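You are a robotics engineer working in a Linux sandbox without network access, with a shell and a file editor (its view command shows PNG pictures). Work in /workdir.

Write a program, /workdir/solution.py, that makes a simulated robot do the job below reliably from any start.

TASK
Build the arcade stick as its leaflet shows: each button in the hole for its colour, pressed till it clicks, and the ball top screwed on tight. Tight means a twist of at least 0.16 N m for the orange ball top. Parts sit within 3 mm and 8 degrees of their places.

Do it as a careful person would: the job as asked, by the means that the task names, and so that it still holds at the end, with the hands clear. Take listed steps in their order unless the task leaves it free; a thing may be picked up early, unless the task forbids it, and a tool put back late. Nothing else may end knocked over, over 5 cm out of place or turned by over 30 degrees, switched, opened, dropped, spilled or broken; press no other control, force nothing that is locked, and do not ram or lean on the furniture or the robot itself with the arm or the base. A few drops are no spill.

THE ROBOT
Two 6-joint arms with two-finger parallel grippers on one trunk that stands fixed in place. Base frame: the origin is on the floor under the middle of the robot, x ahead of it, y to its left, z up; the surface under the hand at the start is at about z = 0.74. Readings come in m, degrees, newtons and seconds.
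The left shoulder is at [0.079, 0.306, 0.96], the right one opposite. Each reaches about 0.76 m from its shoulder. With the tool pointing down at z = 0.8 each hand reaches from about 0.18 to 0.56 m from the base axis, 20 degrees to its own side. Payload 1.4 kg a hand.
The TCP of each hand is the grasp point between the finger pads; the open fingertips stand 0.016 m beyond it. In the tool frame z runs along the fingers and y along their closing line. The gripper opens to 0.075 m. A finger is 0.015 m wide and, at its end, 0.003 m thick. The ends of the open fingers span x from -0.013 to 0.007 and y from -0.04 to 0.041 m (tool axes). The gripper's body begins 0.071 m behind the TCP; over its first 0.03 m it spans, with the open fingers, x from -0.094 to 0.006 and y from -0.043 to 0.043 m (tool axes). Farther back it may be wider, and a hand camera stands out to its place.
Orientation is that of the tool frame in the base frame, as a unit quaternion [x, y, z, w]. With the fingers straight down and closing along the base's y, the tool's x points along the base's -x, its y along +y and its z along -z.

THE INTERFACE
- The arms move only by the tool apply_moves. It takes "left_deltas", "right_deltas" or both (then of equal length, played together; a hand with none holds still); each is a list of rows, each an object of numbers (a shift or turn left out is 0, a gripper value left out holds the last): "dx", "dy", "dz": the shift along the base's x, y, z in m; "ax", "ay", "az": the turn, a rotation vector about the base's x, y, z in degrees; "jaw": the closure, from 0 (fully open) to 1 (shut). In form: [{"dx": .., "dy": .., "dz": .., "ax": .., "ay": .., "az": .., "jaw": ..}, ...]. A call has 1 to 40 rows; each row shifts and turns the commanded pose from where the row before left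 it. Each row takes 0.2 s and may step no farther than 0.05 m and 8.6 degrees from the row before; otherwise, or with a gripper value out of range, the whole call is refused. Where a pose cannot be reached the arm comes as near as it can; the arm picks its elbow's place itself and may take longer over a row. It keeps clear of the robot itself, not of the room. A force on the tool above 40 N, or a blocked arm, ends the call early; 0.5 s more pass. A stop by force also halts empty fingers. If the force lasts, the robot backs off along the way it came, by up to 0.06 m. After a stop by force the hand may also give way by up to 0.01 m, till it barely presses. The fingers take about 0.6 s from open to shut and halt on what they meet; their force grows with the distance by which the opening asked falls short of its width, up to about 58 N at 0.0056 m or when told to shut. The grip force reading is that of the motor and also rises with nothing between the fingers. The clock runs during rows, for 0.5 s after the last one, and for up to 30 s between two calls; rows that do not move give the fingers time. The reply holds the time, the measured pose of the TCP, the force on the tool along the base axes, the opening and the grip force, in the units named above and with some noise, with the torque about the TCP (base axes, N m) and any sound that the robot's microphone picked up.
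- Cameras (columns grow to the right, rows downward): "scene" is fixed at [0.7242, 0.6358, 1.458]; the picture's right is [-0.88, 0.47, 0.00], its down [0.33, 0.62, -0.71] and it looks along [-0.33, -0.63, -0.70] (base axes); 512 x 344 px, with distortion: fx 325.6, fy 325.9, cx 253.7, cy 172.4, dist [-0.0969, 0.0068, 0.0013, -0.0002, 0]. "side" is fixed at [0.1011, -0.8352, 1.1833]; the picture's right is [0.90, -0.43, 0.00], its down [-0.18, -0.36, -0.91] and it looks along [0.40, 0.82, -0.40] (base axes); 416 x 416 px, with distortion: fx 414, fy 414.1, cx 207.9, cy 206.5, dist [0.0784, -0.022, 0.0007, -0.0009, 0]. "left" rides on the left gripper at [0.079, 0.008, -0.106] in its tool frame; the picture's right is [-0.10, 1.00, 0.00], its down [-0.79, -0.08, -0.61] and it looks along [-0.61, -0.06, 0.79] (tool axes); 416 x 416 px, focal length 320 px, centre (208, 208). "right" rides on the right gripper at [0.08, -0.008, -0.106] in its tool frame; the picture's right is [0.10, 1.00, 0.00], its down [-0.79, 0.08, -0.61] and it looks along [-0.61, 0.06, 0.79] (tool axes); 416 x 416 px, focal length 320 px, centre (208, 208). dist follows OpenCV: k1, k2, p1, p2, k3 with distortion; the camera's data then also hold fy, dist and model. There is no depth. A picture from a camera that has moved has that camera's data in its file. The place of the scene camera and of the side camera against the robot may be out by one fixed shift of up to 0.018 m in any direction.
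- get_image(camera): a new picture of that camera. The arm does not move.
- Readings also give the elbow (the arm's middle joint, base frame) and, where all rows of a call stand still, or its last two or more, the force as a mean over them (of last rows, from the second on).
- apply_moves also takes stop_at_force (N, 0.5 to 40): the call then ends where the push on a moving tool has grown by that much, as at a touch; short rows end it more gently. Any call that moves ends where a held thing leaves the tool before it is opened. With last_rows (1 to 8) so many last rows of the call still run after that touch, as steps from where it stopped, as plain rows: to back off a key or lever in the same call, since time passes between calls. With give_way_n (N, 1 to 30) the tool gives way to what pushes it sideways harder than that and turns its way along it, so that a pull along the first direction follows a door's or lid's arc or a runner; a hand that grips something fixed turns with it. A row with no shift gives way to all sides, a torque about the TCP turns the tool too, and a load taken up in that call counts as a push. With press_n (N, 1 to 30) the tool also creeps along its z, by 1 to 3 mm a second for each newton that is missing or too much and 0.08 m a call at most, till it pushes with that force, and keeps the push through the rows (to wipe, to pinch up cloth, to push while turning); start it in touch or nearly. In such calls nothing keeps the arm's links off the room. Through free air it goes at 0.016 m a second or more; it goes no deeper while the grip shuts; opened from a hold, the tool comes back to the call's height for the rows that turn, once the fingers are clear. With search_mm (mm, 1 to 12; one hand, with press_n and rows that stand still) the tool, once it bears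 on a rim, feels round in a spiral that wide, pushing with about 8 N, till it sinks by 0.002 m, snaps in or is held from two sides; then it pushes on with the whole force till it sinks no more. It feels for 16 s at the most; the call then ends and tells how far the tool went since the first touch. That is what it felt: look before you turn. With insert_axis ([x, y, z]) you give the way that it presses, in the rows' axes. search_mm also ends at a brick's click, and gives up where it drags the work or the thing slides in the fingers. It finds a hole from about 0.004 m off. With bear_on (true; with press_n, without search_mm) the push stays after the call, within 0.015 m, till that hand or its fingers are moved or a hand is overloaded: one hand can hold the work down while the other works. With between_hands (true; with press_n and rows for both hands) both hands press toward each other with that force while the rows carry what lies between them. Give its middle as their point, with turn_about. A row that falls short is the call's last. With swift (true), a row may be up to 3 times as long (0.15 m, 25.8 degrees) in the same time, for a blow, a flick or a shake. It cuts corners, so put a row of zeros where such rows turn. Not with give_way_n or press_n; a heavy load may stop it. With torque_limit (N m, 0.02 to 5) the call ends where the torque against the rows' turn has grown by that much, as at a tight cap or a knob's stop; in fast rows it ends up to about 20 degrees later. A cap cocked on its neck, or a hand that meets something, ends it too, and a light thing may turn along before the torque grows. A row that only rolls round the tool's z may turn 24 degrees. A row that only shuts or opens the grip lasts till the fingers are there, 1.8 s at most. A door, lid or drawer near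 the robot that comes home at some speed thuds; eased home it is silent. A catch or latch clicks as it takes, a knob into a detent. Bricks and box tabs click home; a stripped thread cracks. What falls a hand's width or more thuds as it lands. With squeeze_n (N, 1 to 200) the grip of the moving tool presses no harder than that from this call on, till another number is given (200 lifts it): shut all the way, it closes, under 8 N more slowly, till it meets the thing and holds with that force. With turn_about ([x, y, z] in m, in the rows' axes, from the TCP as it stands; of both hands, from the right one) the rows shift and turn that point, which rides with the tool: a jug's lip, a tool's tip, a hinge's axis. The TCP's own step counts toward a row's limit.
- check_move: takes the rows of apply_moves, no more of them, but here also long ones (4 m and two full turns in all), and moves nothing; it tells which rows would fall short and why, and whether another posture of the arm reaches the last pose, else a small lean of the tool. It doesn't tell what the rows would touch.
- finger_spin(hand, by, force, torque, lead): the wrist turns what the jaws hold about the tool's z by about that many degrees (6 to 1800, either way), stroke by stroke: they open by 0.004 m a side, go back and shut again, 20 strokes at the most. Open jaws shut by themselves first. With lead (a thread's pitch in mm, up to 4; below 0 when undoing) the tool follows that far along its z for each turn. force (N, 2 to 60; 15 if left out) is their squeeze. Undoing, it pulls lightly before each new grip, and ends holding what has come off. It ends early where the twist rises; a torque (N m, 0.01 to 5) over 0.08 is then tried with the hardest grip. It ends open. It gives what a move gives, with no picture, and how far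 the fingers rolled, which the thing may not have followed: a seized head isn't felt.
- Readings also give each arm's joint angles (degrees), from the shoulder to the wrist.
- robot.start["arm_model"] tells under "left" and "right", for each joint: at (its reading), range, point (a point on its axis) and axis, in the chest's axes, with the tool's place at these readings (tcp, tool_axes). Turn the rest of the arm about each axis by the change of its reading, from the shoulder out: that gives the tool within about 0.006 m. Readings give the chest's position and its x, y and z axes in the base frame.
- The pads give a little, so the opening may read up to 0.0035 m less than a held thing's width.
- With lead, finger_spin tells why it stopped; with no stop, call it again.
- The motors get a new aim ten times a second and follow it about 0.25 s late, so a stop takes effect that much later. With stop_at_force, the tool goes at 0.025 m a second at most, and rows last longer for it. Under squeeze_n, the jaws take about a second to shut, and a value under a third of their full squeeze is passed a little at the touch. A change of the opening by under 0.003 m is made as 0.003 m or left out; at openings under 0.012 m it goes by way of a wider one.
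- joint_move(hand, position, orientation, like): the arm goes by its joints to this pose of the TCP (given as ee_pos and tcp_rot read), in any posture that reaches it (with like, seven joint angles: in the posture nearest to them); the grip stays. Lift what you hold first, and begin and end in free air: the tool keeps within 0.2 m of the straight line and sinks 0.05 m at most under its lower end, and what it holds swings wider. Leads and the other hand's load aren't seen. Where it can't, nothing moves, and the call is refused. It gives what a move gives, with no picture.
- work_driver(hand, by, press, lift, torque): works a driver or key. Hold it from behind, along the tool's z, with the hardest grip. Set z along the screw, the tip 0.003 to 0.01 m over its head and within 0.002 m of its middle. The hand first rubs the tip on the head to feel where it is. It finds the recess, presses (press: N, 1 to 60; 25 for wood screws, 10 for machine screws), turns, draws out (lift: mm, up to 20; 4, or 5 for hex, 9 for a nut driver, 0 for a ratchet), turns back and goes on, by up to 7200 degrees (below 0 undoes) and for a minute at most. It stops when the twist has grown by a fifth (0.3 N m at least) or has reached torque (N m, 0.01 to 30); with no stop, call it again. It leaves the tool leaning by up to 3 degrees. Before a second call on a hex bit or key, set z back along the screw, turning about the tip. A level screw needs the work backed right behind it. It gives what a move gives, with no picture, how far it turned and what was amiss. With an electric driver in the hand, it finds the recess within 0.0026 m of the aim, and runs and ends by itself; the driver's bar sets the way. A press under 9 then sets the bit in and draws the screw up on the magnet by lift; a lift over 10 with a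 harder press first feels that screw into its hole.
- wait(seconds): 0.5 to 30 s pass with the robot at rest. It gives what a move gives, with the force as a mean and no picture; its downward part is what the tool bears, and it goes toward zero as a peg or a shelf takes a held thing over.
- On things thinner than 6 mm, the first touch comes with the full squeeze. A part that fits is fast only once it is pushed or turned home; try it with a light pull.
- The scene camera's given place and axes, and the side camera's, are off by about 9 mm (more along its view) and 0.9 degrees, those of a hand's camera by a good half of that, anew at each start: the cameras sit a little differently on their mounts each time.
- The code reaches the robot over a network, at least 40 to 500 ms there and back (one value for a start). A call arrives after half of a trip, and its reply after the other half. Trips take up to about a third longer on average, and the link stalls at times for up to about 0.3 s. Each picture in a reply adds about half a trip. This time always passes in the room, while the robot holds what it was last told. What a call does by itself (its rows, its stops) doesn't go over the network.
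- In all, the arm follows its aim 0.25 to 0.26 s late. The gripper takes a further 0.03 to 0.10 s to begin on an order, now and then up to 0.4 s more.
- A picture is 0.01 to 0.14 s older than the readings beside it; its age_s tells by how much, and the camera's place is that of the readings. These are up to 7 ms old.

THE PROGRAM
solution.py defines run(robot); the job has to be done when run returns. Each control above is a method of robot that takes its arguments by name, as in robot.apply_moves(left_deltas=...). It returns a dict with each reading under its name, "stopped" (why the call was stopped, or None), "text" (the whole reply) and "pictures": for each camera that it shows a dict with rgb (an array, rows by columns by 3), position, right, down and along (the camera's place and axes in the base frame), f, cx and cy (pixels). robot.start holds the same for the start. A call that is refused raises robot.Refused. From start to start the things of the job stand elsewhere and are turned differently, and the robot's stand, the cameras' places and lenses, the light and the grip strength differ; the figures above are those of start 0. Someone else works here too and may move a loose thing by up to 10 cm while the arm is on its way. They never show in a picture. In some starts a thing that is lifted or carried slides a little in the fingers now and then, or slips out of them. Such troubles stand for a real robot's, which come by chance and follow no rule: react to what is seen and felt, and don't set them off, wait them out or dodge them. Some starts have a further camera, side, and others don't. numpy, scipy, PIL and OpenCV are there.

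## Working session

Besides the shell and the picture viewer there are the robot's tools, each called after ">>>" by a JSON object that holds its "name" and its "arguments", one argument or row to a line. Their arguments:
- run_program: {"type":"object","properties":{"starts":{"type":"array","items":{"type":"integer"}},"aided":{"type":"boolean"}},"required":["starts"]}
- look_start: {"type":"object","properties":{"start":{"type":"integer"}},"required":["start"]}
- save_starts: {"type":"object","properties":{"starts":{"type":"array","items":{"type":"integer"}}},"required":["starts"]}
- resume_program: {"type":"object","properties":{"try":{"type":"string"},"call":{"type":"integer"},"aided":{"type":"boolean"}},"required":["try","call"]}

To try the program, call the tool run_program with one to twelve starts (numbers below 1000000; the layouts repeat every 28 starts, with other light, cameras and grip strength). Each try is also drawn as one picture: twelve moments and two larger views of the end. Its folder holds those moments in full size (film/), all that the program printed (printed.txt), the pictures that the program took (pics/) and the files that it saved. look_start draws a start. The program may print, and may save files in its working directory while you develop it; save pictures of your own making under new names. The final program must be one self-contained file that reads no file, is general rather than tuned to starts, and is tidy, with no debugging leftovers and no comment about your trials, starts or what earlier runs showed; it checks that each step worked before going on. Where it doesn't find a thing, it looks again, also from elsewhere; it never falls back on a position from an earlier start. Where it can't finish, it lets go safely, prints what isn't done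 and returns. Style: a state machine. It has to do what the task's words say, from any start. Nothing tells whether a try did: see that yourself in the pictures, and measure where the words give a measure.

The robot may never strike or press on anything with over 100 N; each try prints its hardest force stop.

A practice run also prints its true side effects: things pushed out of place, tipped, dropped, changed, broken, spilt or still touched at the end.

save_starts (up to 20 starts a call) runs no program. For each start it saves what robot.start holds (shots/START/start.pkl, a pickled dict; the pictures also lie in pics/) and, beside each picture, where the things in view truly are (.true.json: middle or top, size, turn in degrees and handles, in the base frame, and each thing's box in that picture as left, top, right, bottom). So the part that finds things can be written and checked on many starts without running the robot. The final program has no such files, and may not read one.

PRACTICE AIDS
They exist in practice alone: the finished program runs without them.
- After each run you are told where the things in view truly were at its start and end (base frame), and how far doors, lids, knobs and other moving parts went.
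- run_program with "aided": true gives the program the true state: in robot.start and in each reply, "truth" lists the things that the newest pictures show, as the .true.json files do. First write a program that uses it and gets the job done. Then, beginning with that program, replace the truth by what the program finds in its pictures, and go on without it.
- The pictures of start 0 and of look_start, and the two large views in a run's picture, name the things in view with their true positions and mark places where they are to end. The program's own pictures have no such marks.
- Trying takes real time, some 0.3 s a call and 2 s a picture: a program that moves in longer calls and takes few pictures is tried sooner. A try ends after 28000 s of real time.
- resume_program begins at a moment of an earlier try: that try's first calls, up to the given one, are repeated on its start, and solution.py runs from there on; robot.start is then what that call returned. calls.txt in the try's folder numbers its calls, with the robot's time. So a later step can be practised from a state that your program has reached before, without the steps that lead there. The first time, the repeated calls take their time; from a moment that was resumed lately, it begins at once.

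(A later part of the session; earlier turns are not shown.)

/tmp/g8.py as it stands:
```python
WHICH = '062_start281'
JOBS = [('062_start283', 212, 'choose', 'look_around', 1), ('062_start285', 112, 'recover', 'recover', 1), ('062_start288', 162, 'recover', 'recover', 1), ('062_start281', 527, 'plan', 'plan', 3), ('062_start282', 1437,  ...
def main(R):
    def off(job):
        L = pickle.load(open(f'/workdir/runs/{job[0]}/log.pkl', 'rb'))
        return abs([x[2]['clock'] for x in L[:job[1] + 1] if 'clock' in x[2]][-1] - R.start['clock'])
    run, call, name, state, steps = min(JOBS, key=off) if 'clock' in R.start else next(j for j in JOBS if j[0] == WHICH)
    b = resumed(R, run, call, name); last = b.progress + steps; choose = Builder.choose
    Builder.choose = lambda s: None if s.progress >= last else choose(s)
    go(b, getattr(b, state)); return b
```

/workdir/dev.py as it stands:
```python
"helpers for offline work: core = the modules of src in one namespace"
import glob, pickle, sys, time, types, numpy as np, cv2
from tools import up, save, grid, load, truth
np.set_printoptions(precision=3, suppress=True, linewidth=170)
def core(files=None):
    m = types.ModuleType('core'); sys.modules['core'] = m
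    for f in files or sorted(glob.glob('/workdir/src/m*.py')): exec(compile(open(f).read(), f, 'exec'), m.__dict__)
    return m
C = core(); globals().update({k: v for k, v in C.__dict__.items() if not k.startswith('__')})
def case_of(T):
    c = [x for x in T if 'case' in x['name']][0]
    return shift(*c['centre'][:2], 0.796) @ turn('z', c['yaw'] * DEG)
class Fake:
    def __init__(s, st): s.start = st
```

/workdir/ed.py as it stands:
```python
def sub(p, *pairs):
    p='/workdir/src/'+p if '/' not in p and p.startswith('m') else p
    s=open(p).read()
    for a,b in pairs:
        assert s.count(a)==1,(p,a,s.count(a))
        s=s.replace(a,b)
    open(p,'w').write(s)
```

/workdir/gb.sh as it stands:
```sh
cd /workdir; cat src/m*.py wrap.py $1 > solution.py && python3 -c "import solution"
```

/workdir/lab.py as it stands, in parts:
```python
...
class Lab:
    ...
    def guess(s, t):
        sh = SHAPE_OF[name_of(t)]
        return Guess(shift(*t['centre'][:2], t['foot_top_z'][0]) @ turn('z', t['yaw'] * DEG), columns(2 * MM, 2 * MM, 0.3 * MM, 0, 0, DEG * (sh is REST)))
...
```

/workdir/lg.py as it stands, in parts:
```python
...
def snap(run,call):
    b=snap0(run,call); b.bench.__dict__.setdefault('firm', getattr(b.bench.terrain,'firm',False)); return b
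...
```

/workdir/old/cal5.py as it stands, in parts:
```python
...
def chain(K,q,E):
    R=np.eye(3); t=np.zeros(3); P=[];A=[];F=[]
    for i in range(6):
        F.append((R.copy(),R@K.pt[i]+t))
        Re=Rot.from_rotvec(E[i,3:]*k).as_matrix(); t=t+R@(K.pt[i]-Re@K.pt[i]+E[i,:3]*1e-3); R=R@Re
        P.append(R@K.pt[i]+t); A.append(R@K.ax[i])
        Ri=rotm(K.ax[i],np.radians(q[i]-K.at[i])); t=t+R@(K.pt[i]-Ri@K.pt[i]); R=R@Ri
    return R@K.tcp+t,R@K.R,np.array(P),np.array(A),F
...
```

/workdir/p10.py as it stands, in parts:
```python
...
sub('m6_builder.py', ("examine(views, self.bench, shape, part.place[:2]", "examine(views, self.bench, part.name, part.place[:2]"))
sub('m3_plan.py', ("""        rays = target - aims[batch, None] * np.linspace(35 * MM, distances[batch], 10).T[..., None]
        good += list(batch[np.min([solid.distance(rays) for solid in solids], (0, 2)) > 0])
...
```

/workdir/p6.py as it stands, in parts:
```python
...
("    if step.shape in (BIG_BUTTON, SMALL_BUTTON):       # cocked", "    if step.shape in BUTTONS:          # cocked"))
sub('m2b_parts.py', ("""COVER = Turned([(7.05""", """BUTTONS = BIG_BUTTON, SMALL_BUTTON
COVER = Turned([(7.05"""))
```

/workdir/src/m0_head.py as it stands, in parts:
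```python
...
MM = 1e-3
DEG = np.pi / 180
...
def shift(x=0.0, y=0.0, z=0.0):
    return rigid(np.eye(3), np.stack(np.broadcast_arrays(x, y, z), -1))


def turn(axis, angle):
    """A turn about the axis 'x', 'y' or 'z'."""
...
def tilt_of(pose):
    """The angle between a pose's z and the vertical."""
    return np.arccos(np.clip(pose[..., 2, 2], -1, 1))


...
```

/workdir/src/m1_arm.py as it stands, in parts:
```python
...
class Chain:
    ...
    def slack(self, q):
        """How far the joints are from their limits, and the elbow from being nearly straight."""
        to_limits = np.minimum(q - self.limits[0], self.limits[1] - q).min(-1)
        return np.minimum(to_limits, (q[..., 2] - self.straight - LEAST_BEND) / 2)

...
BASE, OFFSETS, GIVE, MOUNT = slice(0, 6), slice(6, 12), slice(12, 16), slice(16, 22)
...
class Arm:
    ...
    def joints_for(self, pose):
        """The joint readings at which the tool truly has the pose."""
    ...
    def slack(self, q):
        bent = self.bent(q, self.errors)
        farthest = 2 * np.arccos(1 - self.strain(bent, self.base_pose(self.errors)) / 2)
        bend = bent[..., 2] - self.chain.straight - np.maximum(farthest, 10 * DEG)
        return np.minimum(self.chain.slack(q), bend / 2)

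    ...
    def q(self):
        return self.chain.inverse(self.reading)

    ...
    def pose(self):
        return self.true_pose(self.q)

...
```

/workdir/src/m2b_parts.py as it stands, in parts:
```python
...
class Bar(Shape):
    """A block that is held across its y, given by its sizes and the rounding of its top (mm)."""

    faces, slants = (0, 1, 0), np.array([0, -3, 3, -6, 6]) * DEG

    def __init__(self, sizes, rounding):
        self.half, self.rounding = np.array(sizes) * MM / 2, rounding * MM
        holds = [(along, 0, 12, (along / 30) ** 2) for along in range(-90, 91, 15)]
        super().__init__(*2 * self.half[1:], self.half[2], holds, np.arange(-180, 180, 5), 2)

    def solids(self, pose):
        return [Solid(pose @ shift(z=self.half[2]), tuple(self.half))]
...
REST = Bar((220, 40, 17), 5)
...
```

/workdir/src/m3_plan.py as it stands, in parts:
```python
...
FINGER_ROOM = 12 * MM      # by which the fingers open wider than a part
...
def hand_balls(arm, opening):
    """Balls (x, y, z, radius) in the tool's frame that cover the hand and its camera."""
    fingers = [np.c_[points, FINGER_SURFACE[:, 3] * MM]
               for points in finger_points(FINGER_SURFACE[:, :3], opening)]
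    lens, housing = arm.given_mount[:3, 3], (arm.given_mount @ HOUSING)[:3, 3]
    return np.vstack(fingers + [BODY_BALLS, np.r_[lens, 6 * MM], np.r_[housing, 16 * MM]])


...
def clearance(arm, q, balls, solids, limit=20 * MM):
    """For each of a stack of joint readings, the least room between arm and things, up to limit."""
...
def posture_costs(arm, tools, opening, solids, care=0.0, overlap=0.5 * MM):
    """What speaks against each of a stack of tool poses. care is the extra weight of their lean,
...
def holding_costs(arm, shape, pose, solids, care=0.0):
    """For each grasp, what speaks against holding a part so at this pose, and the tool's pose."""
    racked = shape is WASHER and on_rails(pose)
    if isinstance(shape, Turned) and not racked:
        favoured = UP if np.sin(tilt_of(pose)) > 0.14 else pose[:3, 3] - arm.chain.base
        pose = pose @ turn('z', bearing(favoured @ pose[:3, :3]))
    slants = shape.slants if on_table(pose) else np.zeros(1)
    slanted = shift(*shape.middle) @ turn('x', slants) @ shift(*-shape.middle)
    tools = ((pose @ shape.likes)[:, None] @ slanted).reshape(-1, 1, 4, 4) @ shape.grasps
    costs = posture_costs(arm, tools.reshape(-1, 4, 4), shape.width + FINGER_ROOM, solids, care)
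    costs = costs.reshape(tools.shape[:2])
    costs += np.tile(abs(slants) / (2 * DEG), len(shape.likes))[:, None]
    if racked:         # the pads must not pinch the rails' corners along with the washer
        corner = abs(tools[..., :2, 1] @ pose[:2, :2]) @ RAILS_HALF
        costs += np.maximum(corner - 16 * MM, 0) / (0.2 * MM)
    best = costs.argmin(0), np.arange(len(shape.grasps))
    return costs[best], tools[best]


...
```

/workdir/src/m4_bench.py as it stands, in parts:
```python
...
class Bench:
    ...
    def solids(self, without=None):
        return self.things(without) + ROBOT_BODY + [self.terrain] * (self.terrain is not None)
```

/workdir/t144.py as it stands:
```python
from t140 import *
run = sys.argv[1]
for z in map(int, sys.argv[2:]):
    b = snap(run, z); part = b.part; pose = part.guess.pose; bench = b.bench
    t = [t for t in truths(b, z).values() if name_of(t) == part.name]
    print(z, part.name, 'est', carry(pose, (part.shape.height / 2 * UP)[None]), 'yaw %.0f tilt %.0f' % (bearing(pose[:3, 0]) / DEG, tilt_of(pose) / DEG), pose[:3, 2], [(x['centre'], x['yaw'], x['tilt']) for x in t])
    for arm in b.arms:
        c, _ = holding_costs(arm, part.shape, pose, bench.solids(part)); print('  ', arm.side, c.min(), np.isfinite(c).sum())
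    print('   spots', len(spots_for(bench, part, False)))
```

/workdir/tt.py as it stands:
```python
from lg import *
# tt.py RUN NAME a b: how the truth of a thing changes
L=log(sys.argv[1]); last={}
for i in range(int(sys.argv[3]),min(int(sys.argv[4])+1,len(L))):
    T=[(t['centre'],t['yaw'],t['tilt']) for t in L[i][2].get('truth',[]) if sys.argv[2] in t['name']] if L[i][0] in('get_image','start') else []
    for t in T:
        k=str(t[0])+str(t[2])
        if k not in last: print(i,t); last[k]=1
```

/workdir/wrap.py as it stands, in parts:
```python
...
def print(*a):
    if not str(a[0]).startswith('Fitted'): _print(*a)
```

```bash
cd /workdir && export OMP_NUM_THREADS=1; cat > t152.py <<'E'
from t140 import *
for run, z in (('070_start297', 603), ('070_start297', 620), ('051_start241', 546), ('059_start269', 548), ('048_start185', 610), ('069_start296', 917)):
    b = snap(run, z); part = b.part; pose = part.guess.pose; bench = b.bench; arm = b.hands[0].arm; sol = bench.solids(part); shape = REST
    print(run, z, pose[:3, 3].round(3), 'base', arm.chain.base, 'errors', (arm.errors[BASE][:3] * 1e3).round(1))
    for sl in (0, 3, 6, 9, 12, 15):
        out = []
        for lift in (0, 1, 2, 3):
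            slanted = shift(z=lift * MM) @ shift(*shape.middle) @ turn('x', np.array([-sl, sl]) * DEG) @ shift(*-shape.middle)
            tools = (((pose @ shape.likes)[:, None] @ slanted).reshape(-1, 1, 4, 4) @ shape.grasps)
            c = posture_costs(arm, tools.reshape(-1, 4, 4), shape.width + FINGER_ROOM, sol).reshape(tools.shape[:2]) + shape.grasp_costs
            k = np.unravel_index(c.argmin(), c.shape); T = tools[k]; q = arm.joints_for(T)
            out.append('%5.1f n%3d sl %4.1f rm %4.1f lean %2.0f' % (c.min(), np.isfinite(c).sum(), arm.slack(q) / DEG, clearance(arm, q[None], hand_balls(arm, shape.width + FINGER_ROOM), sol)[0] * 1e3, 180 - tilt_of(T) / DEG))
        print('  slant', sl, ' | '.join(out), (q / DEG).round(0))
E
python3 t152.py
```

```text
070_start297 603 [0.584 0.413 0.74 ] base [0.06 0.3  0.  ] errors [-4.7 -0.8  1. ]
  slant 0   inf n  0 sl -52.0 rm -164.3 lean 180 |   inf n  0 sl -51.9 rm -163.9 lean 180 |   inf n  0 sl -51.9 rm -163.5 lean 180 |   inf n  0 sl -51.8 rm -163.0 lean 180 [   1.  130.   13. -140.   90. -111.]
  slant 3   inf n  0 sl -129.9 rm -160.0 lean 177 |   inf n  0 sl -129.9 rm -159.6 lean 177 |   inf n  0 sl -130.0 rm -159.2 lean 177 |   inf n  0 sl -130.1 rm -158.7 lean 177 [   1.  129.   13.  218.   89. -110.]
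  slant 6   inf n  0 sl -127.7 rm -155.5 lean 174 |  18.9 n  2 sl  3.7 rm -0.3 lean 35 |  15.9 n 14 sl  4.1 rm  0.5 lean 40 |  15.0 n 13 sl  4.1 rm  1.5 lean 40 [-15.  74.  41.  58.  51. -81.]
  slant 9   8.7 n 48 sl  8.2 rm  0.2 lean  9 |   7.5 n107 sl  8.1 rm  1.2 lean  9 |   6.3 n172 sl  8.1 rm  2.2 lean  9 |   5.3 n228 sl  8.1 rm  3.2 lean  9 [-16.  68.  49.  57.  91.  97.]
  slant 12   inf n  0 sl -123.5 rm -145.9 lean 168 |   9.0 n 22 sl  7.2 rm -0.2 lean 12 |   7.7 n106 sl  7.1 rm  0.8 lean 12 |   6.5 n182 sl  7.1 rm  1.8 lean 12 [ -6.  70.  47.  55.  93. -74.]
  slant 15   inf n  0 sl -121.4 rm -140.8 lean 165 |   inf n  0 sl -121.5 rm -140.3 lean 165 |   inf n  0 sl -121.5 rm -139.9 lean 165 |   8.3 n 72 sl 11.7 rm  0.3 lean 15 [ -6.  65.  56.  47.  94. -74.]
070_start297 620 [0.583 0.412 0.74 ] base [0.06 0.3  0.  ] errors [-4.7 -0.8  1. ]
  slant 0   inf n  0 sl -52.0 rm -164.4 lean 180 |   inf n  0 sl -51.9 rm -164.0 lean 180 |   inf n  0 sl -51.9 rm -163.6 lean 180 |   inf n  0 sl -51.8 rm -163.1 lean 180 [   1.  130.   13. -140.   90. -111.]
  slant 3   inf n  0 sl -129.9 rm -160.1 lean 177 |   inf n  0 sl -129.9 rm -159.7 lean 177 |   inf n  0 sl -130.0 rm -159.3 lean 177 |   inf n  0 sl -130.0 rm -158.8 lean 177 [   1.  129.   13.  218.   89. -110.]
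  slant 6  16.8 n  3 sl  2.5 rm -0.4 lean 21 |  14.2 n 23 sl  4.4 rm -0.2 lean 35 |  13.2 n 29 sl  4.4 rm  0.8 lean 35 |  12.3 n 28 sl  4.3 rm  1.8 lean 35 [-15.  73.  41.  59.  56. -81.]
  slant 9   8.6 n 49 sl  8.5 rm  0.3 lean  9 |   7.4 n110 sl  8.5 rm  1.3 lean  9 |   6.2 n178 sl  8.5 rm  2.3 lean  9 |   5.2 n239 sl  8.5 rm  3.3 lean  9 [-16.  68.  50.  56.  91.  97.]
  slant 12   inf n  0 sl -123.5 rm -146.0 lean 168 |   8.9 n 22 sl  7.4 rm -0.2 lean 12 |   7.6 n106 sl  7.4 rm  0.8 lean 12 |   6.4 n201 sl  7.4 rm  1.8 lean 12 [ -6.  69.  47.  54.  93. -74.]
  slant 15   inf n  0 sl -121.4 rm -140.9 lean 165 |   inf n  0 sl -121.5 rm -140.4 lean 165 |   inf n  0 sl -121.5 rm -140.0 lean 165 |   8.1 n 73 sl 11.9 rm  0.4 lean 15 [ -6.  65.  57.  47.  94. -74.]
051_start241 546 [0.586 0.416 0.74 ] base [0.06 0.3  0.  ] errors [-2.8  0.5  0.8]
  slant 0   inf n  0 sl -52.1 rm -163.8 lean 180 |   inf n  0 sl -52.1 rm -163.4 lean 180 |   inf n  0 sl -52.0 rm -163.0 lean 180 |   inf n  0 sl -51.9 rm -162.5 lean 180 [   1.  130.   13. -140.   90. -111.]
  slant 3   inf n  0 sl -129.7 rm -159.5 lean 177 |   inf n  0 sl -129.8 rm -159.1 lean 177 |   inf n  0 sl -129.9 rm -158.7 lean 177 |   inf n  0 sl -129.9 rm -158.2 lean 177 [   1.  129.   13.  218.   89. -110.]
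  slant 6  13.3 n 12 sl  3.4 rm  0.2 lean 16 |  12.5 n 38 sl  3.4 rm  1.2 lean 16 |  11.9 n 47 sl  3.4 rm  2.2 lean 16 |  11.1 n 41 sl  4.8 rm  1.8 lean 35 [-16.  73.  41.  59.  56. -82.]
  slant 9   8.5 n 51 sl  9.0 rm  0.4 lean  9 |   7.3 n114 sl  9.0 rm  1.4 lean  9 |   6.2 n182 sl  9.0 rm  2.4 lean  9 |   5.1 n243 sl  9.0 rm  3.4 lean  9 [-16.  68.  49.  56.  91.  96.]
  slant 12   inf n  0 sl -123.4 rm -145.4 lean 168 |   8.8 n 22 sl  8.0 rm -0.1 lean 12 |   7.5 n109 sl  8.0 rm  0.9 lean 12 |   6.3 n205 sl  8.0 rm  1.9 lean 12 [ -7.  69.  47.  54.  93. -74.]
  slant 15   inf n  0 sl -121.3 rm -140.3 lean 165 |   inf n  0 sl -121.3 rm -139.9 lean 165 |   inf n  0 sl -121.4 rm -139.4 lean 165 |   8.1 n 73 sl 12.4 rm  0.5 lean 15 [ -6.  65.  56.  47.  94. -74.]
059_start269 548 [0.604 0.368 0.74 ] base [0.06 0.3  0.  ] errors [-2.5  0.1  0.7]
  slant 0   inf n  0 sl -51.1 rm -156.9 lean 180 |   inf n  0 sl -51.0 rm -156.5 lean 180 |   inf n  0 sl -50.9 rm -156.0 lean 180 |   inf n  0 sl -50.9 rm -155.6 lean 180 [   6.  129.   13. -139.   90. -115.]
  slant 3   inf n  0 sl -130.8 rm -152.9 lean 177 |   inf n  0 sl -130.9 rm -152.5 lean 177 |   inf n  0 sl -131.0 rm -152.0 lean 177 |   inf n  0 sl -131.0 rm -151.6 lean 177 [   5.  128.   13.  219.   89. -115.]
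  slant 6  11.4 n 28 sl  3.9 rm -0.4 lean 21 |  10.2 n 68 sl  3.9 rm  0.6 lean 21 |   9.1 n 90 sl  3.9 rm  1.6 lean 21 |   8.2 n 89 sl  3.9 rm  2.6 lean 21 [-17.  76.  39.  60.  71.  96.]
  slant 9   9.0 n 32 sl  6.5 rm  0.3 lean  9 |   7.7 n 77 sl  7.6 rm  1.3 lean  9 |   6.6 n137 sl  7.6 rm  2.3 lean  9 |   5.6 n220 sl  7.5 rm  3.3 lean  9 [-12.  70.  46.  58.  92. 100.]
  slant 12   inf n  0 sl -124.6 rm -139.5 lean 168 |   9.3 n 18 sl 11.4 rm -0.2 lean 12 |   8.0 n 84 sl 11.4 rm  0.8 lean 12 |   6.9 n160 sl 11.4 rm  1.8 lean 12 [-11.  66.  54.  51.  93. 102.]
  slant 15   inf n  0 sl -122.5 rm -134.7 lean 165 |   inf n  0 sl -122.6 rm -134.2 lean 165 |   inf n  0 sl -122.6 rm -133.8 lean 165 |   8.1 n 62 sl  6.9 rm  0.4 lean 15 [ -1.  71.  45.  53.  95. -69.]
048_start185 610 [0.583 0.414 0.74 ] base [0.06 0.3  0.  ] errors [-4.9 -1.   0.9]
  slant 0   inf n  0 sl -52.2 rm -163.7 lean 180 |   inf n  0 sl -52.1 rm -163.3 lean 180 |   inf n  0 sl -52.1 rm -162.9 lean 180 |   inf n  0 sl -52.0 rm -162.4 lean 180 [   1.  130.   13. -140.   90. -111.]
  slant 3   inf n  0 sl -129.7 rm -159.4 lean 177 |   inf n  0 sl -129.7 rm -159.0 lean 177 |   inf n  0 sl -129.8 rm -158.6 lean 177 |   inf n  0 sl -129.8 rm -158.1 lean 177 [   1.  129.   13.  218.   89. -110.]
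  slant 6  15.5 n  5 sl  3.0 rm  0.2 lean 16 |  13.8 n 26 sl  4.5 rm -0.1 lean 35 |  12.8 n 35 sl  4.5 rm  0.9 lean 35 |  11.9 n 33 sl  4.5 rm  1.9 lean 35 [-16.  73.  41.  59.  56. -82.]
  slant 9   8.4 n 50 sl  8.8 rm  0.4 lean  9 |   7.2 n112 sl  8.7 rm  1.4 lean  9 |   6.1 n181 sl  8.7 rm  2.4 lean  9 |   5.1 n241 sl  8.7 rm  3.4 lean  9 [-16.  68.  50.  56.  91.  96.]
  slant 12   inf n  0 sl -123.3 rm -145.3 lean 168 |   8.7 n 22 sl  7.8 rm -0.0 lean 12 |   7.4 n108 sl  7.7 rm  1.0 lean 12 |   6.3 n203 sl  7.7 rm  2.0 lean 12 [ -7.  69.  48.  54.  93. -74.]
  slant 15   inf n  0 sl -121.2 rm -140.1 lean 165 |   inf n  0 sl -121.2 rm -139.7 lean 165 |   9.3 n 24 sl 12.2 rm -0.5 lean 15 |   8.0 n 73 sl 12.2 rm  0.5 lean 15 [ -6.  65.  57.  46.  94. -74.]
069_start296 917 [0.669 0.503 0.74 ] base [0.06 0.3  0.  ] errors [ 0.3  1.2 -0.4]
  slant 0   7.0 n 90 sl  9.1 rm  1.6 lean 35 |   5.9 n 90 sl  9.0 rm  2.6 lean 35 |   4.9 n112 sl  9.0 rm  3.6 lean 35 |   4.1 n112 sl  9.0 rm  4.6 lean 35 [-21.  71.  46.  27.  82.  -8.]
  slant 3   8.9 n 89 sl  9.9 rm  0.1 lean 35 |   7.6 n100 sl  9.9 rm  1.1 lean 35 |   6.4 n111 sl  9.9 rm  2.1 lean 35 |   5.4 n111 sl  9.8 rm  3.1 lean 35 [-20.  70.  47.  25.  84.  -9.]
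  slant 6  15.0 n  5 sl  8.9 rm -0.3 lean 21 |   9.5 n 35 sl 10.6 rm -0.3 lean 35 |   8.2 n102 sl 10.6 rm  0.7 lean 35 |   7.0 n113 sl 10.6 rm  1.7 lean 35 [-19.  70.  49.  24.  87. -10.]
  slant 9   inf n  0 sl -59.5 rm -194.0 lean 171 |  17.7 n  1 sl  6.6 rm -0.4 lean 17 |  11.0 n 13 sl  6.2 rm -0.2 lean 26 |   8.8 n113 sl 11.3 rm  0.2 lean 36 [-18.  69.  50.  23.  90. -11.]
  slant 12   inf n  0 sl -59.2 rm -194.0 lean 168 |   inf n  0 sl -59.2 rm -193.6 lean 168 |   inf n  0 sl -59.1 rm -193.2 lean 168 |  14.1 n  5 sl  3.3 rm -0.2 lean 23 [-17.  75.  34.  47.  97. -10.]
  slant 15   inf n  0 sl -59.0 rm -193.7 lean 165 |   inf n  0 sl -59.0 rm -193.3 lean 165 |   inf n  0 sl -58.9 rm -192.9 lean 165 |   inf n  0 sl -58.8 rm -192.5 lean 165 [ -17.  134.   13. -147.  102.    9.]
```

```bash
cd /workdir && export OMP_NUM_THREADS=1; cat t46.py | head -30; python3 lg.py calls 070_start307 395 432 | cut -c1-150; python3 lg.py fits 070_start307 396 432
```

```text
from lg import *
def name_of(t):
    n = t['name']
    return n.replace('small ', '').replace('arcade ', '') if 'button' in n else next((k for k in ('shaft cover', 'dust washer', 'ball top', 'palm rest') if k in n), None)
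OUT=[]
for d in sorted(glob.glob('runs/033_start*')):
    run=d.split('/')[-1]; F={x['i']:x for x in pickle.load(open(d+'/fits.pkl','rb')) if x['state']=='bring'}; L=log(run)
    for i,x in F.items():
        shape=SHARED[x['shape']]
        if shape not in (WASHER,COVER,BALL,REST): continue
        b=snap(run,i); v=view_at(b,i); T=L[i][2]['truth']
        t=[t for t in T if name_of(t)==b.step.name]; c=[t for t in T if 'case' in t['name']]
        if not t or not c: continue
        case=case_in(v.without([carry(x['seen'],shape.hull())]),b.bench)
        if case is None: continue
        mid=carry(x['fit'],np.array([[0,0,shape.height/2]]))[0]
        tc=shift(*c[0]['centre'][:2],0.796)@turn('z',c[0]['yaw']*DEG)
        cov=[u for u in T if 'cover' in u['name']]
        ref=np.r_[STICK,0] if shape is not REST else np.r_[PEGS.mean(0),0]
        tref=carry(tc,ref[None])[0]
        if shape in (WASHER,BALL) and cov: tref[:2]=cov[0]['centre'][:2]
        err=(mid-carry(case.pose,ref[None])[0])-(np.array(t[0]['centre'])-tref)
        h=turn('z',bearing(-v.tool[:3,0]))[:3,:3]
        ce=carry(case.pose,ref[None])[0]-carry(b.bench.case,ref[None])[0]
        OUT.append((b.step.name,run[9:],i,'lean %2.0f'%(180-tilt_of(v.tool)/DEG),'err',(err@h*1e3).round(1),'case',(ce@h*1e3).round(1),'m',case.matched,'part-guess',((x['fit']-x['guess'][0])[:3,3]@h*1e3).round(1),'s %.2f'%x['score']))
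for o in sorted(OUT,key=lambda o:o[0]):
    if o[0] in sys.argv[1:]: print(*o[1:])
395 get_image
396 l 39 d [-381.9  322.3  139.3]  p [ 177.5  527.  1002. ] F [-0.7, -0.1, 0.0] Tz -0.02 w 75.0
397 r 40 d [ 440.6  302.4 -125. ] jaw 0.28 p [ 617.2 -217.2  876.9] F [-2.8, -0.7, -1.1] Tz 0.05 w 54.1
398 r 16 d [-42.7 310.1 -60.1]  p [576.6  95.8 818. ] F [2.3, 2.4, 0.1] Tz 0.01 w 54.1
399 get_image
400 r 13 d [ 20.2  -1.6 -31.4]  p [596.3  92.3 787.7] F [-2.1, -3.1, 0.1] Tz 0.03 w 54.1
401 get_image
402 r 8 d [  8.7   0.7 -18.4]  p [605.3  94.2 770.7] F [-0.7, -0.2, 0.6] Tz -0.02 w 54.1
403 get_image
404 r 1 d [0.9 1.8 4.4]  p [604.3  95.4 769.5] F [-2.4, -2.8, 0.7] Tz 0.02 w 54.1
405 r 1 d [0. 0. 0.] jaw 1.00 p [605.6  95.8 773.2] F [-1.5, 0.3, 0.0] Tz 0.01 w 40.9
406 r 6 d [-22.5  -0.1  47. ]  p [583.   91.  810.8] F [1.9, 3.0, -0.2] Tz -0.03 w 40.9
407 r 40 d [ -85.5 -354.6   97.4]  p [ 496.2 -260.4  913.8] F [0.5, 1.7, -0.3] Tz -0.02 w 40.9
408 r 9 d [-35.8 -28.8 -43.5]  p [ 460.5 -289.1  874.1] F [0.2, 0.6, -0.3] Tz 0.04 w 40.9
409 r 7 d [  0.9  -0.2 -15.6]  p [ 462.7 -288.7  857.1] F [1.0, 0.1, 0.9] Tz 0.03 w 40.9
410 get_image
411 r 11 d [ -5.2  -1.8 -27.3]  p [ 464.2 -290.4  839.6] F [-0.6, 0.4, 2.8] Tz 0.02 w 40.9
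412 r 40 d [-7.3  0.6  2. ]  p [ 459.4 -290.   842. ] F [2.6, -0.5, 0.2] Tz 0.02 w 40.9
413 r 5 d [ -1.9  -0.5 -12.2]  p [ 463.2 -290.3  839.2] F [-2.2, -0.9, 5.1] Tz 0.0 w 40.9
414 r 40 d [-2.   0.4  7.7]  p [ 459.5 -289.8  840.9] F [2.0, -0.3, 1.1] Tz 0.03 w 40.9
415 r 5 d [ -2.   -0.7 -11.1]  p [ 462.3 -290.3  839.1] F [-2.3, 1.1, 5.2] Tz 0.03 w 40.9
416 r 10 d [13.9  1.  47. ]  p [ 457.  -290.4  859.8] F [1.5, 0.3, 0.2] Tz 0.0 w 40.9
417 r 4 d [ 0.8 -0.1 -7.8]  p [ 459.6 -290.5  856. ] F [-0.9, 0.3, 0.6] Tz 0.04 w 40.9
418 get_image
419 r 11 d [ -3.8   0.7 -26.1]  p [ 463.5 -289.8  839.6] F [0.7, -0.2, 1.5] Tz 0.01 w 40.9
420 r 40 d [-9.4 -0.2 -0.4]  p [ 459.1 -289.4  841.2] F [2.5, -0.8, -1.0] Tz 0.0 w 40.9
421 r 5 d [ -3.3  -0.4 -11.3]  p [ 459.2 -289.6  839.7] F [-2.0, -0.3, 5.8] Tz -0.01 w 40.9
422 r 40 d [-2.   0.2  5.4]  p [ 459.  -289.8  840.8] F [5.1, -0.9, -0.5] Tz 0.01 w 40.9
423 r 5 d [ -3.2   0.  -10.9]  p [ 459.  -289.4  839.3] F [-3.1, -1.2, 7.3] Tz 0.01 w 40.9
424 r 11 d [19.1  0.4 51.2]  p [ 453.8 -289.6  858.7] F [-0.6, 1.0, -0.5] Tz -0.02 w 40.9
425 r 3 d [ 2.2 -0.2 -6.6]  p [ 458.4 -291.1  856.5] F [-0.3, -0.1, 0.2] Tz 0.0 w 40.9
426 get_image
427 r 11 d [ -2.    1.1 -26.9]  p [ 463.9 -289.1  839.6] F [-0.6, 0.6, 2.0] Tz 0.01 w 40.9
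428 r 40 d [-12.8  -1.4  -4.1]  p [ 459.1 -289.   840.7] F [2.0, 0.2, 2.0] Tz 0.03 w 40.9
429 r 5 d [ -2.7  -1.  -11.1]  p [ 461.8 -290.1  839. ] F [-0.6, 0.1, 4.9] Tz 0.01 w 40.9
430 r 40 d [-2.7  0.9  5.2]  p [ 459.1 -290.2  840.5] F [2.5, 0.7, 0.4] Tz 0.0 w 40.9
431 r 5 d [ -2.7   0.2 -10.9]  p [ 461.6 -289.2  838.5] F [-2.0, -0.5, 6.7] Tz -0.03 w 40.9
432 r 12 d [21.4  0.3 54.1]  p [ 455.3 -290.5  859.1] F [0.9, 0.1, -0.2] Tz -0.01 w 40.9
```

View /workdir/v/a.png

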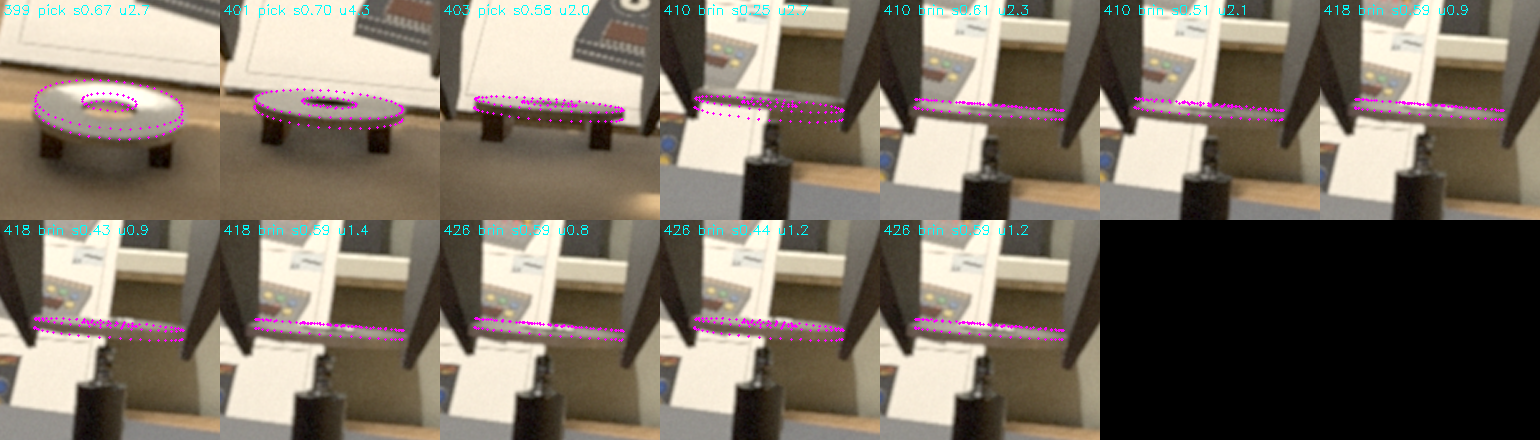

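```bash
cd /workdir && export OMP_NUM_THREADS=1; cat > e1.py <<'E'
from ed import sub
sub('m2b_parts.py', ("np.array([0, -3, 3, -6, 6]) * DEG", "np.array([0, -3, 3, -6, 6, -9, 9]) * DEG"))
sub('m3_plan.py',
('''    tools = ((pose @ shape.likes)[:, None] @ slanted).reshape(-1, 1, 4, 4) @ shape.grasps
''','''    poses = shift(z=abs(slants) * shape.width / 4) @ (pose @ shape.likes)[:, None] @ slanted
    tools = poses.reshape(-1, 1, 4, 4) @ shape.grasps
'''))
E
python3 e1.py; python3 lint.py; cat g8.py; cat rs.sh; python3 t144.py 070_start297 603 620
```

```text
unused globals {'run', 'button_step', '_'}
unused attrs set()
unused methods set()
long [] trailing [] lines 2886 blank3 0
JOBS = [('062_start283', 212, 'choose', 'look_around', 1), ('062_start285', 112, 'recover', 'recover', 1), ('062_start288', 162, 'recover', 'recover', 1), ('062_start281', 527, 'plan', 'plan', 3), ('062_start282', 1437, 'recover', 'recover', 1)]
def main(R):
    def off(job):
        L = pickle.load(open(f'/workdir/runs/{job[0]}/log.pkl', 'rb'))
        return abs([x[2]['clock'] for x in L[:job[1] + 1] if 'clock' in x[2]][-1] - R.start['clock'])
    run, call, name, state, steps = min(JOBS, key=off) if 'clock' in R.start else next(j for j in JOBS if j[0] == WHICH)
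    b = resumed(R, run, call, name); last = b.progress + steps; choose = Builder.choose
    Builder.choose = lambda s: None if s.progress >= last else choose(s)
    go(b, getattr(b, state)); return b
cd /workdir; (echo "WHICH = '$1'"; cat g8.py) > /tmp/g8.py; sh gb.sh /tmp/g8.py
603 palm rest est [[0.584 0.413 0.749]] yaw 111 tilt 0 [0. 0. 1.] [([0.589, 0.412, 0.748], 111.0, 0)]
   left 11.074527178458524 121
   right inf 0
   spots 61
620 palm rest est [[0.583 0.412 0.749]] yaw 111 tilt 0 [0. 0. 1.] [([0.589, 0.412, 0.748], 111.0, 0)]
   left 10.945003390177735 148
   right inf 0
   spots 61
```

```bash
cd /workdir && sed -i "1s/.*/JOBS = [('070_start297', 603, 'plan', 'plan', 1), ('059_start269', 548, 'plan', 'plan', 1), ('051_start241', 546, 'plan', 'plan', 1), ('069_start296', 917, 'plan', 'plan', 1)]/" g8.py && sh rs.sh 070_start297
```

```text
(no output)
```

>>> {"name": "resume_program", "arguments": {
  "try": "070_start297",
  "call": 603,
  "aided": true
}}

```text
start 297: the program ran to its end; ended at 1423 s after 28 calls; force stops 0; side effects: none; picture: runs/071_start297/film.png
truly, at the start (base frame, m): grey arcade stick case middle [0.44, -0.019, 0.789], turned -90.0 degrees; black shaft cover middle [0.452, 0.19, 0.755], turned -113.0 degrees; wooden palm rest middle [0.589, 0.412, 0.748], turned 111.0 degrees; red arcade button middle [0.652, -0.11, 0.756], turned -116.0 degrees; yellow arcade button middle [0.242, 0.228, 0.756], turned 116.0 degrees; green arcade button middle [0.327, -0.285, 0.756], turned 23.0 degrees; blue arcade button middle [0.496, -0.252, 0.756], turned -27.0 degrees; green arcade button middle [0.251, 0.051, 0.756], turned -87.0 degrees; blue arcade button middle [0.585, -0.309, 0.756], turned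 149.0 degrees; red arcade button middle [0.299, -0.202, 0.756], turned -21.0 degrees; yellow arcade button middle [0.398, 0.281, 0.756], turned -81.0 degrees; small white arcade button middle [0.385, -0.351, 0.756], turned -77.0 degrees; small purple arcade button middle [0.597, 0.065, 0.756], turned -141.0 degrees; orange ball top middle [0.66, -0.004, 0.756], turned 125.0 degrees; black pickup middle [0.43, -0.49, 0.757], turned -90.0 degrees; lever parts board middle [0.545, 0.21, 0.747], turned -90.0 degrees
truly, at the end (base frame, m): grey arcade stick case middle [0.44, -0.019, 0.789], turned -90.0 degrees; black shaft cover middle [0.454, 0.076, 0.811], turned -77.0 degrees; white dust washer middle [0.455, 0.075, 0.797], turned 54.0 degrees; wooden palm rest middle [0.365, -0.019, 0.804], turned -90.0 degrees; red arcade button middle [0.462, -0.014, 0.791], turned -98.0 degrees; yellow arcade button middle [0.424, -0.137, 0.791], turned 52.0 degrees; green arcade button middle [0.474, -0.096, 0.791], turned 83.0 degrees; blue arcade button middle [0.466, -0.137, 0.791], turned 9.0 degrees; green arcade button middle [0.42, -0.014, 0.791], turned -146.0 degrees; blue arcade button middle [0.432, -0.055, 0.791], turned -132.0 degrees; red arcade button middle [0.432, -0.096, 0.791], turned -130.0 degrees; yellow arcade button middle [0.474, -0.055, 0.791], turned -116.0 degrees; small white arcade button middle [0.517, 0.106, 0.791], turned -26.0 degrees; small purple arcade button middle [0.517, 0.041, 0.791], turned -146.0 degrees; orange ball top middle [0.455, 0.076, 0.845], turned 22.0 degrees; lever parts board middle [0.545, 0.21, 0.747], turned -90.0 degrees
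calls 629 clock 1422 real 21 MB [164] setbacks {8: 1, 10: 1} off: []; worst of the rest 1.2 []
```

```bash
cd /workdir && grep -v colour runs/071_start297/trace.txt | cut -c1-150; python3 tt.py 071_start297 rest 0 30 | cut -c1-100; sh rs.sh 059_start269
```

```text
603-603 plan 0s  left cost 14.6 lean 9 direct
603-614 pick 4s 0.62/2.3 0.74/0.7 0.64/1.4 0.65/0.9 
614-624 bring 12s 0.69/2.8 0.69/1.3 0.70/1.3 
624-629 inspect 4s 0.67/0.2 0.56/2.5 0.44/0.6 0.47/2.0 0.47/0.7 0.41/2.3 
0 ([0.589, 0.412, 0.748], 111.0, 0)
```

>>> {"name": "resume_program", "arguments": {
  "try": "059_start269",
  "call": 548,
  "aided": true
}}

```text
start 269: the program ran to its end; ended at 1632 s after 99 calls; force stops 0; side effects: none; picture: runs/072_start269/film.png
truly, at the start (base frame, m): grey arcade stick case middle [0.44, -0.019, 0.789], turned -90.0 degrees; black shaft cover middle [0.452, 0.19, 0.755], turned -113.0 degrees; white dust washer middle [0.573, 0.211, 0.755], turned -90.0 degrees; wooden palm rest middle [0.589, 0.413, 0.748], turned 111.0 degrees; red arcade button middle [0.652, -0.11, 0.756], turned -116.0 degrees; yellow arcade button middle [0.242, 0.228, 0.756], turned 116.0 degrees; green arcade button middle [0.327, -0.284, 0.756], turned 23.0 degrees; blue arcade button middle [0.497, -0.252, 0.756], turned -27.0 degrees; green arcade button middle [0.251, 0.051, 0.756], turned -87.0 degrees; blue arcade button middle [0.585, -0.309, 0.756], turned 149.0 degrees; red arcade button middle [0.299, -0.201, 0.756], turned -21.0 degrees; yellow arcade button middle [0.398, 0.281, 0.756], turned -81.0 degrees; small white arcade button middle [0.385, -0.351, 0.756], turned -77.0 degrees; small purple arcade button middle [0.597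, 0.065, 0.756], turned -141.0 degrees; orange ball top middle [0.66, -0.003, 0.756], turned 125.0 degrees; black pickup middle [0.43, -0.49, 0.757], turned -90.0 degrees
truly, at the end (base frame, m): grey arcade stick case middle [0.44, -0.019, 0.789], turned -90.0 degrees; black shaft cover middle [0.455, 0.077, 0.811], turned -125.0 degrees; white dust washer middle [0.455, 0.078, 0.797], turned 59.0 degrees; wooden palm rest middle [0.365, -0.018, 0.804], turned -90.0 degrees; red arcade button middle [0.462, -0.014, 0.791], turned -99.0 degrees; yellow arcade button middle [0.424, -0.137, 0.791], turned 56.0 degrees; green arcade button middle [0.474, -0.096, 0.791], turned 86.0 degrees; blue arcade button middle [0.466, -0.137, 0.791], turned 0.0 degrees; green arcade button middle [0.42, -0.014, 0.791], turned -144.0 degrees; blue arcade button middle [0.432, -0.055, 0.791], turned -132.0 degrees; red arcade button middle [0.432, -0.096, 0.791], turned 56.0 degrees; yellow arcade button middle [0.474, -0.055, 0.791], turned -116.0 degrees; small white arcade button middle [0.517, 0.106, 0.791], turned -11.0 degrees; small purple arcade button middle [0.517, 0.041, 0.791], turned -146.0 degrees; orange ball top middle [0.455, 0.076, 0.845], turned 62.0 degrees; lever parts board middle [0.545, 0.21, 0.747], turned -90.0 degrees
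Setback: the palm rest does not go in.
Setback: the palm rest does not go in.
calls 645 clock 1631 real 127 MB [163] setbacks {0: 1, 13: 2} off: []; worst of the rest 2.0 []
```

```bash
cd /workdir && grep -v colour runs/072_start269/trace.txt | cut -c1-150; python3 tt.py 072_start269 rest 0 100 | cut -c1-100; python3 lg.py calls 072_start269 1 40 | cut -c1-150; head -3 runs/059_start269/solution.py | cut -c1-80; tail -15 runs/059_start269/solution.py
```

```text
548-548 plan 0s  left cost 14.8 lean 9 direct
548-563 pick 7s 0.56/1.2 0.67/0.9 0.75/2.9 0.70/0.9 0.69/0.4 0.67/0.6 
563-586 bring 46s 0.63/2.5 0.78/2.9 0.78/2.7 0.79/1.4 0.78/1.3 0.77/1.2 SETBACK the palm rest does not go in
586-587 recover 1s  
587-609 bring 39s 0.79/1.8 0.77/1.6 0.78/1.5 0.79/1.9 0.76/1.6 0.77/1.5 SETBACK the palm rest does not go in
609-610 recover 0s  
610-616 put_aside 7s 0.88/2.6 0.86/1.5 0.86/1.4 
616-618 reassess 2s  
618-618 choose 0s  === palm rest 
618-622 study 4s 0.66/2.8 0.56/2.5 0.58/2.2 0.50/2.8 0.56/2.7 0.45/4.1 
622-622 plan 0s  left cost 6.8 lean 2 direct
622-631 pick 5s 0.87/3.2 0.78/1.2 0.58/0.9 
631-640 bring 11s 0.78/0.3 0.78/0.2 0.78/0.2 
640-645 inspect 4s 0.82/0.2 0.78/2.7 0.65/9.8 0.51/1.1 0.49/1.3 0.47/3.0 
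0 ([0.589, 0.413, 0.748], 111.0, 0)
"""Builds the arcade stick as its leaflet shows.

The program is a state machine (see Builder). It finds the case, calibrates the 
    b.look_around = once; b.run()
_print = print
def print(*a):
    if not str(a[0]).startswith('Fitted'): _print(*a)
FL = {'done': 0}
plan0 = Builder.plan
def plan1(b):
    if b.step.shape is REST and not FL['done']:
        FL['done'] = 1
        dx = (-70, 50, -30, 75, 20, -50)[int(abs(ROBOT.start['left_ee_pos'][0]) * 1e4) % 6]; _print('SHIFTED', dx, ROBOT.n())
        g = b.part.guess; g.pose = g.pose @ shift(x=dx * MM)
    return plan0(b)
Builder.plan = plan1
def main(R):
    b = Builder(R); b.run(); return bTraceback (most recent call last):
  File "/workdir/lg.py", line 86, in <module>
    else: print(i,n,*extra(r)[:1]*(n!='get_image'))
                     ~~~~~^^^
  File "/workdir/lg.py", line 9, in extra
    def extra(r): return [l.split('; the commanded')[0] for l in r['text'].split('\n') if not l.startswith(('clock','left_','right_','chest')) and 'joints allow' not in l]
                                                                 ~^^^^^^^^
KeyError: 'text'
```

```bash
cd /workdir && sh rs.sh 051_start241
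```

```text
(no output)
```

>>> {"name": "resume_program", "arguments": {
  "try": "051_start241",
  "call": 546,
  "aided": true
}}

```text
start 241: the program ran to its end; ended at 1478 s after 31 calls; force stops 0; side effects: none; picture: runs/073_start241/film.png
truly, at the start (base frame, m): grey arcade stick case middle [0.44, -0.019, 0.789], turned -90.0 degrees; black shaft cover middle [0.452, 0.19, 0.755], turned -113.0 degrees; white dust washer middle [0.573, 0.21, 0.755], turned -90.0 degrees; wooden palm rest middle [0.589, 0.412, 0.748], turned 111.0 degrees; red arcade button middle [0.652, -0.11, 0.756], turned -116.0 degrees; yellow arcade button middle [0.242, 0.228, 0.756], turned 116.0 degrees; green arcade button middle [0.327, -0.285, 0.756], turned 23.0 degrees; blue arcade button middle [0.496, -0.252, 0.756], turned -27.0 degrees; green arcade button middle [0.251, 0.051, 0.756], turned -87.0 degrees; blue arcade button middle [0.585, -0.309, 0.756], turned 149.0 degrees; red arcade button middle [0.299, -0.202, 0.756], turned -21.0 degrees; yellow arcade button middle [0.398, 0.281, 0.756], turned -81.0 degrees; small white arcade button middle [0.385, -0.351, 0.756], turned -77.0 degrees; small purple arcade button middle [0.597, 0.065, 0.756], turned -141.0 degrees; orange ball top middle [0.66, -0.004, 0.756], turned 125.0 degrees; lever parts board middle [0.545, 0.21, 0.747], turned -90.0 degrees
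truly, at the end (base frame, m): grey arcade stick case middle [0.44, -0.019, 0.789], turned -90.0 degrees; black shaft cover middle [0.455, 0.076, 0.811], turned -132.0 degrees; white dust washer middle [0.456, 0.076, 0.797], turned 56.0 degrees; wooden palm rest middle [0.365, -0.019, 0.804], turned -90.0 degrees; red arcade button middle [0.462, -0.014, 0.791], turned -98.0 degrees; yellow arcade button middle [0.424, -0.137, 0.791], turned 59.0 degrees; green arcade button middle [0.474, -0.096, 0.791], turned 86.0 degrees; blue arcade button middle [0.466, -0.137, 0.791], turned 3.0 degrees; green arcade button middle [0.42, -0.014, 0.791], turned -144.0 degrees; blue arcade button middle [0.432, -0.055, 0.791], turned -125.0 degrees; red arcade button middle [0.432, -0.096, 0.791], turned -28.0 degrees; yellow arcade button middle [0.474, -0.055, 0.791], turned -115.0 degrees; small white arcade button middle [0.517, 0.106, 0.791], turned -26.0 degrees; small purple arcade button middle [0.517, 0.041, 0.791], turned -146.0 degrees; orange ball top middle [0.455, 0.076, 0.845], turned 105.0 degrees; black pickup middle [0.43, -0.49, 0.757], turned -90.0 degrees
calls 575 clock 1476 real 26 MB [161] setbacks {12: 1} off: []; worst of the rest 1.1 []
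```

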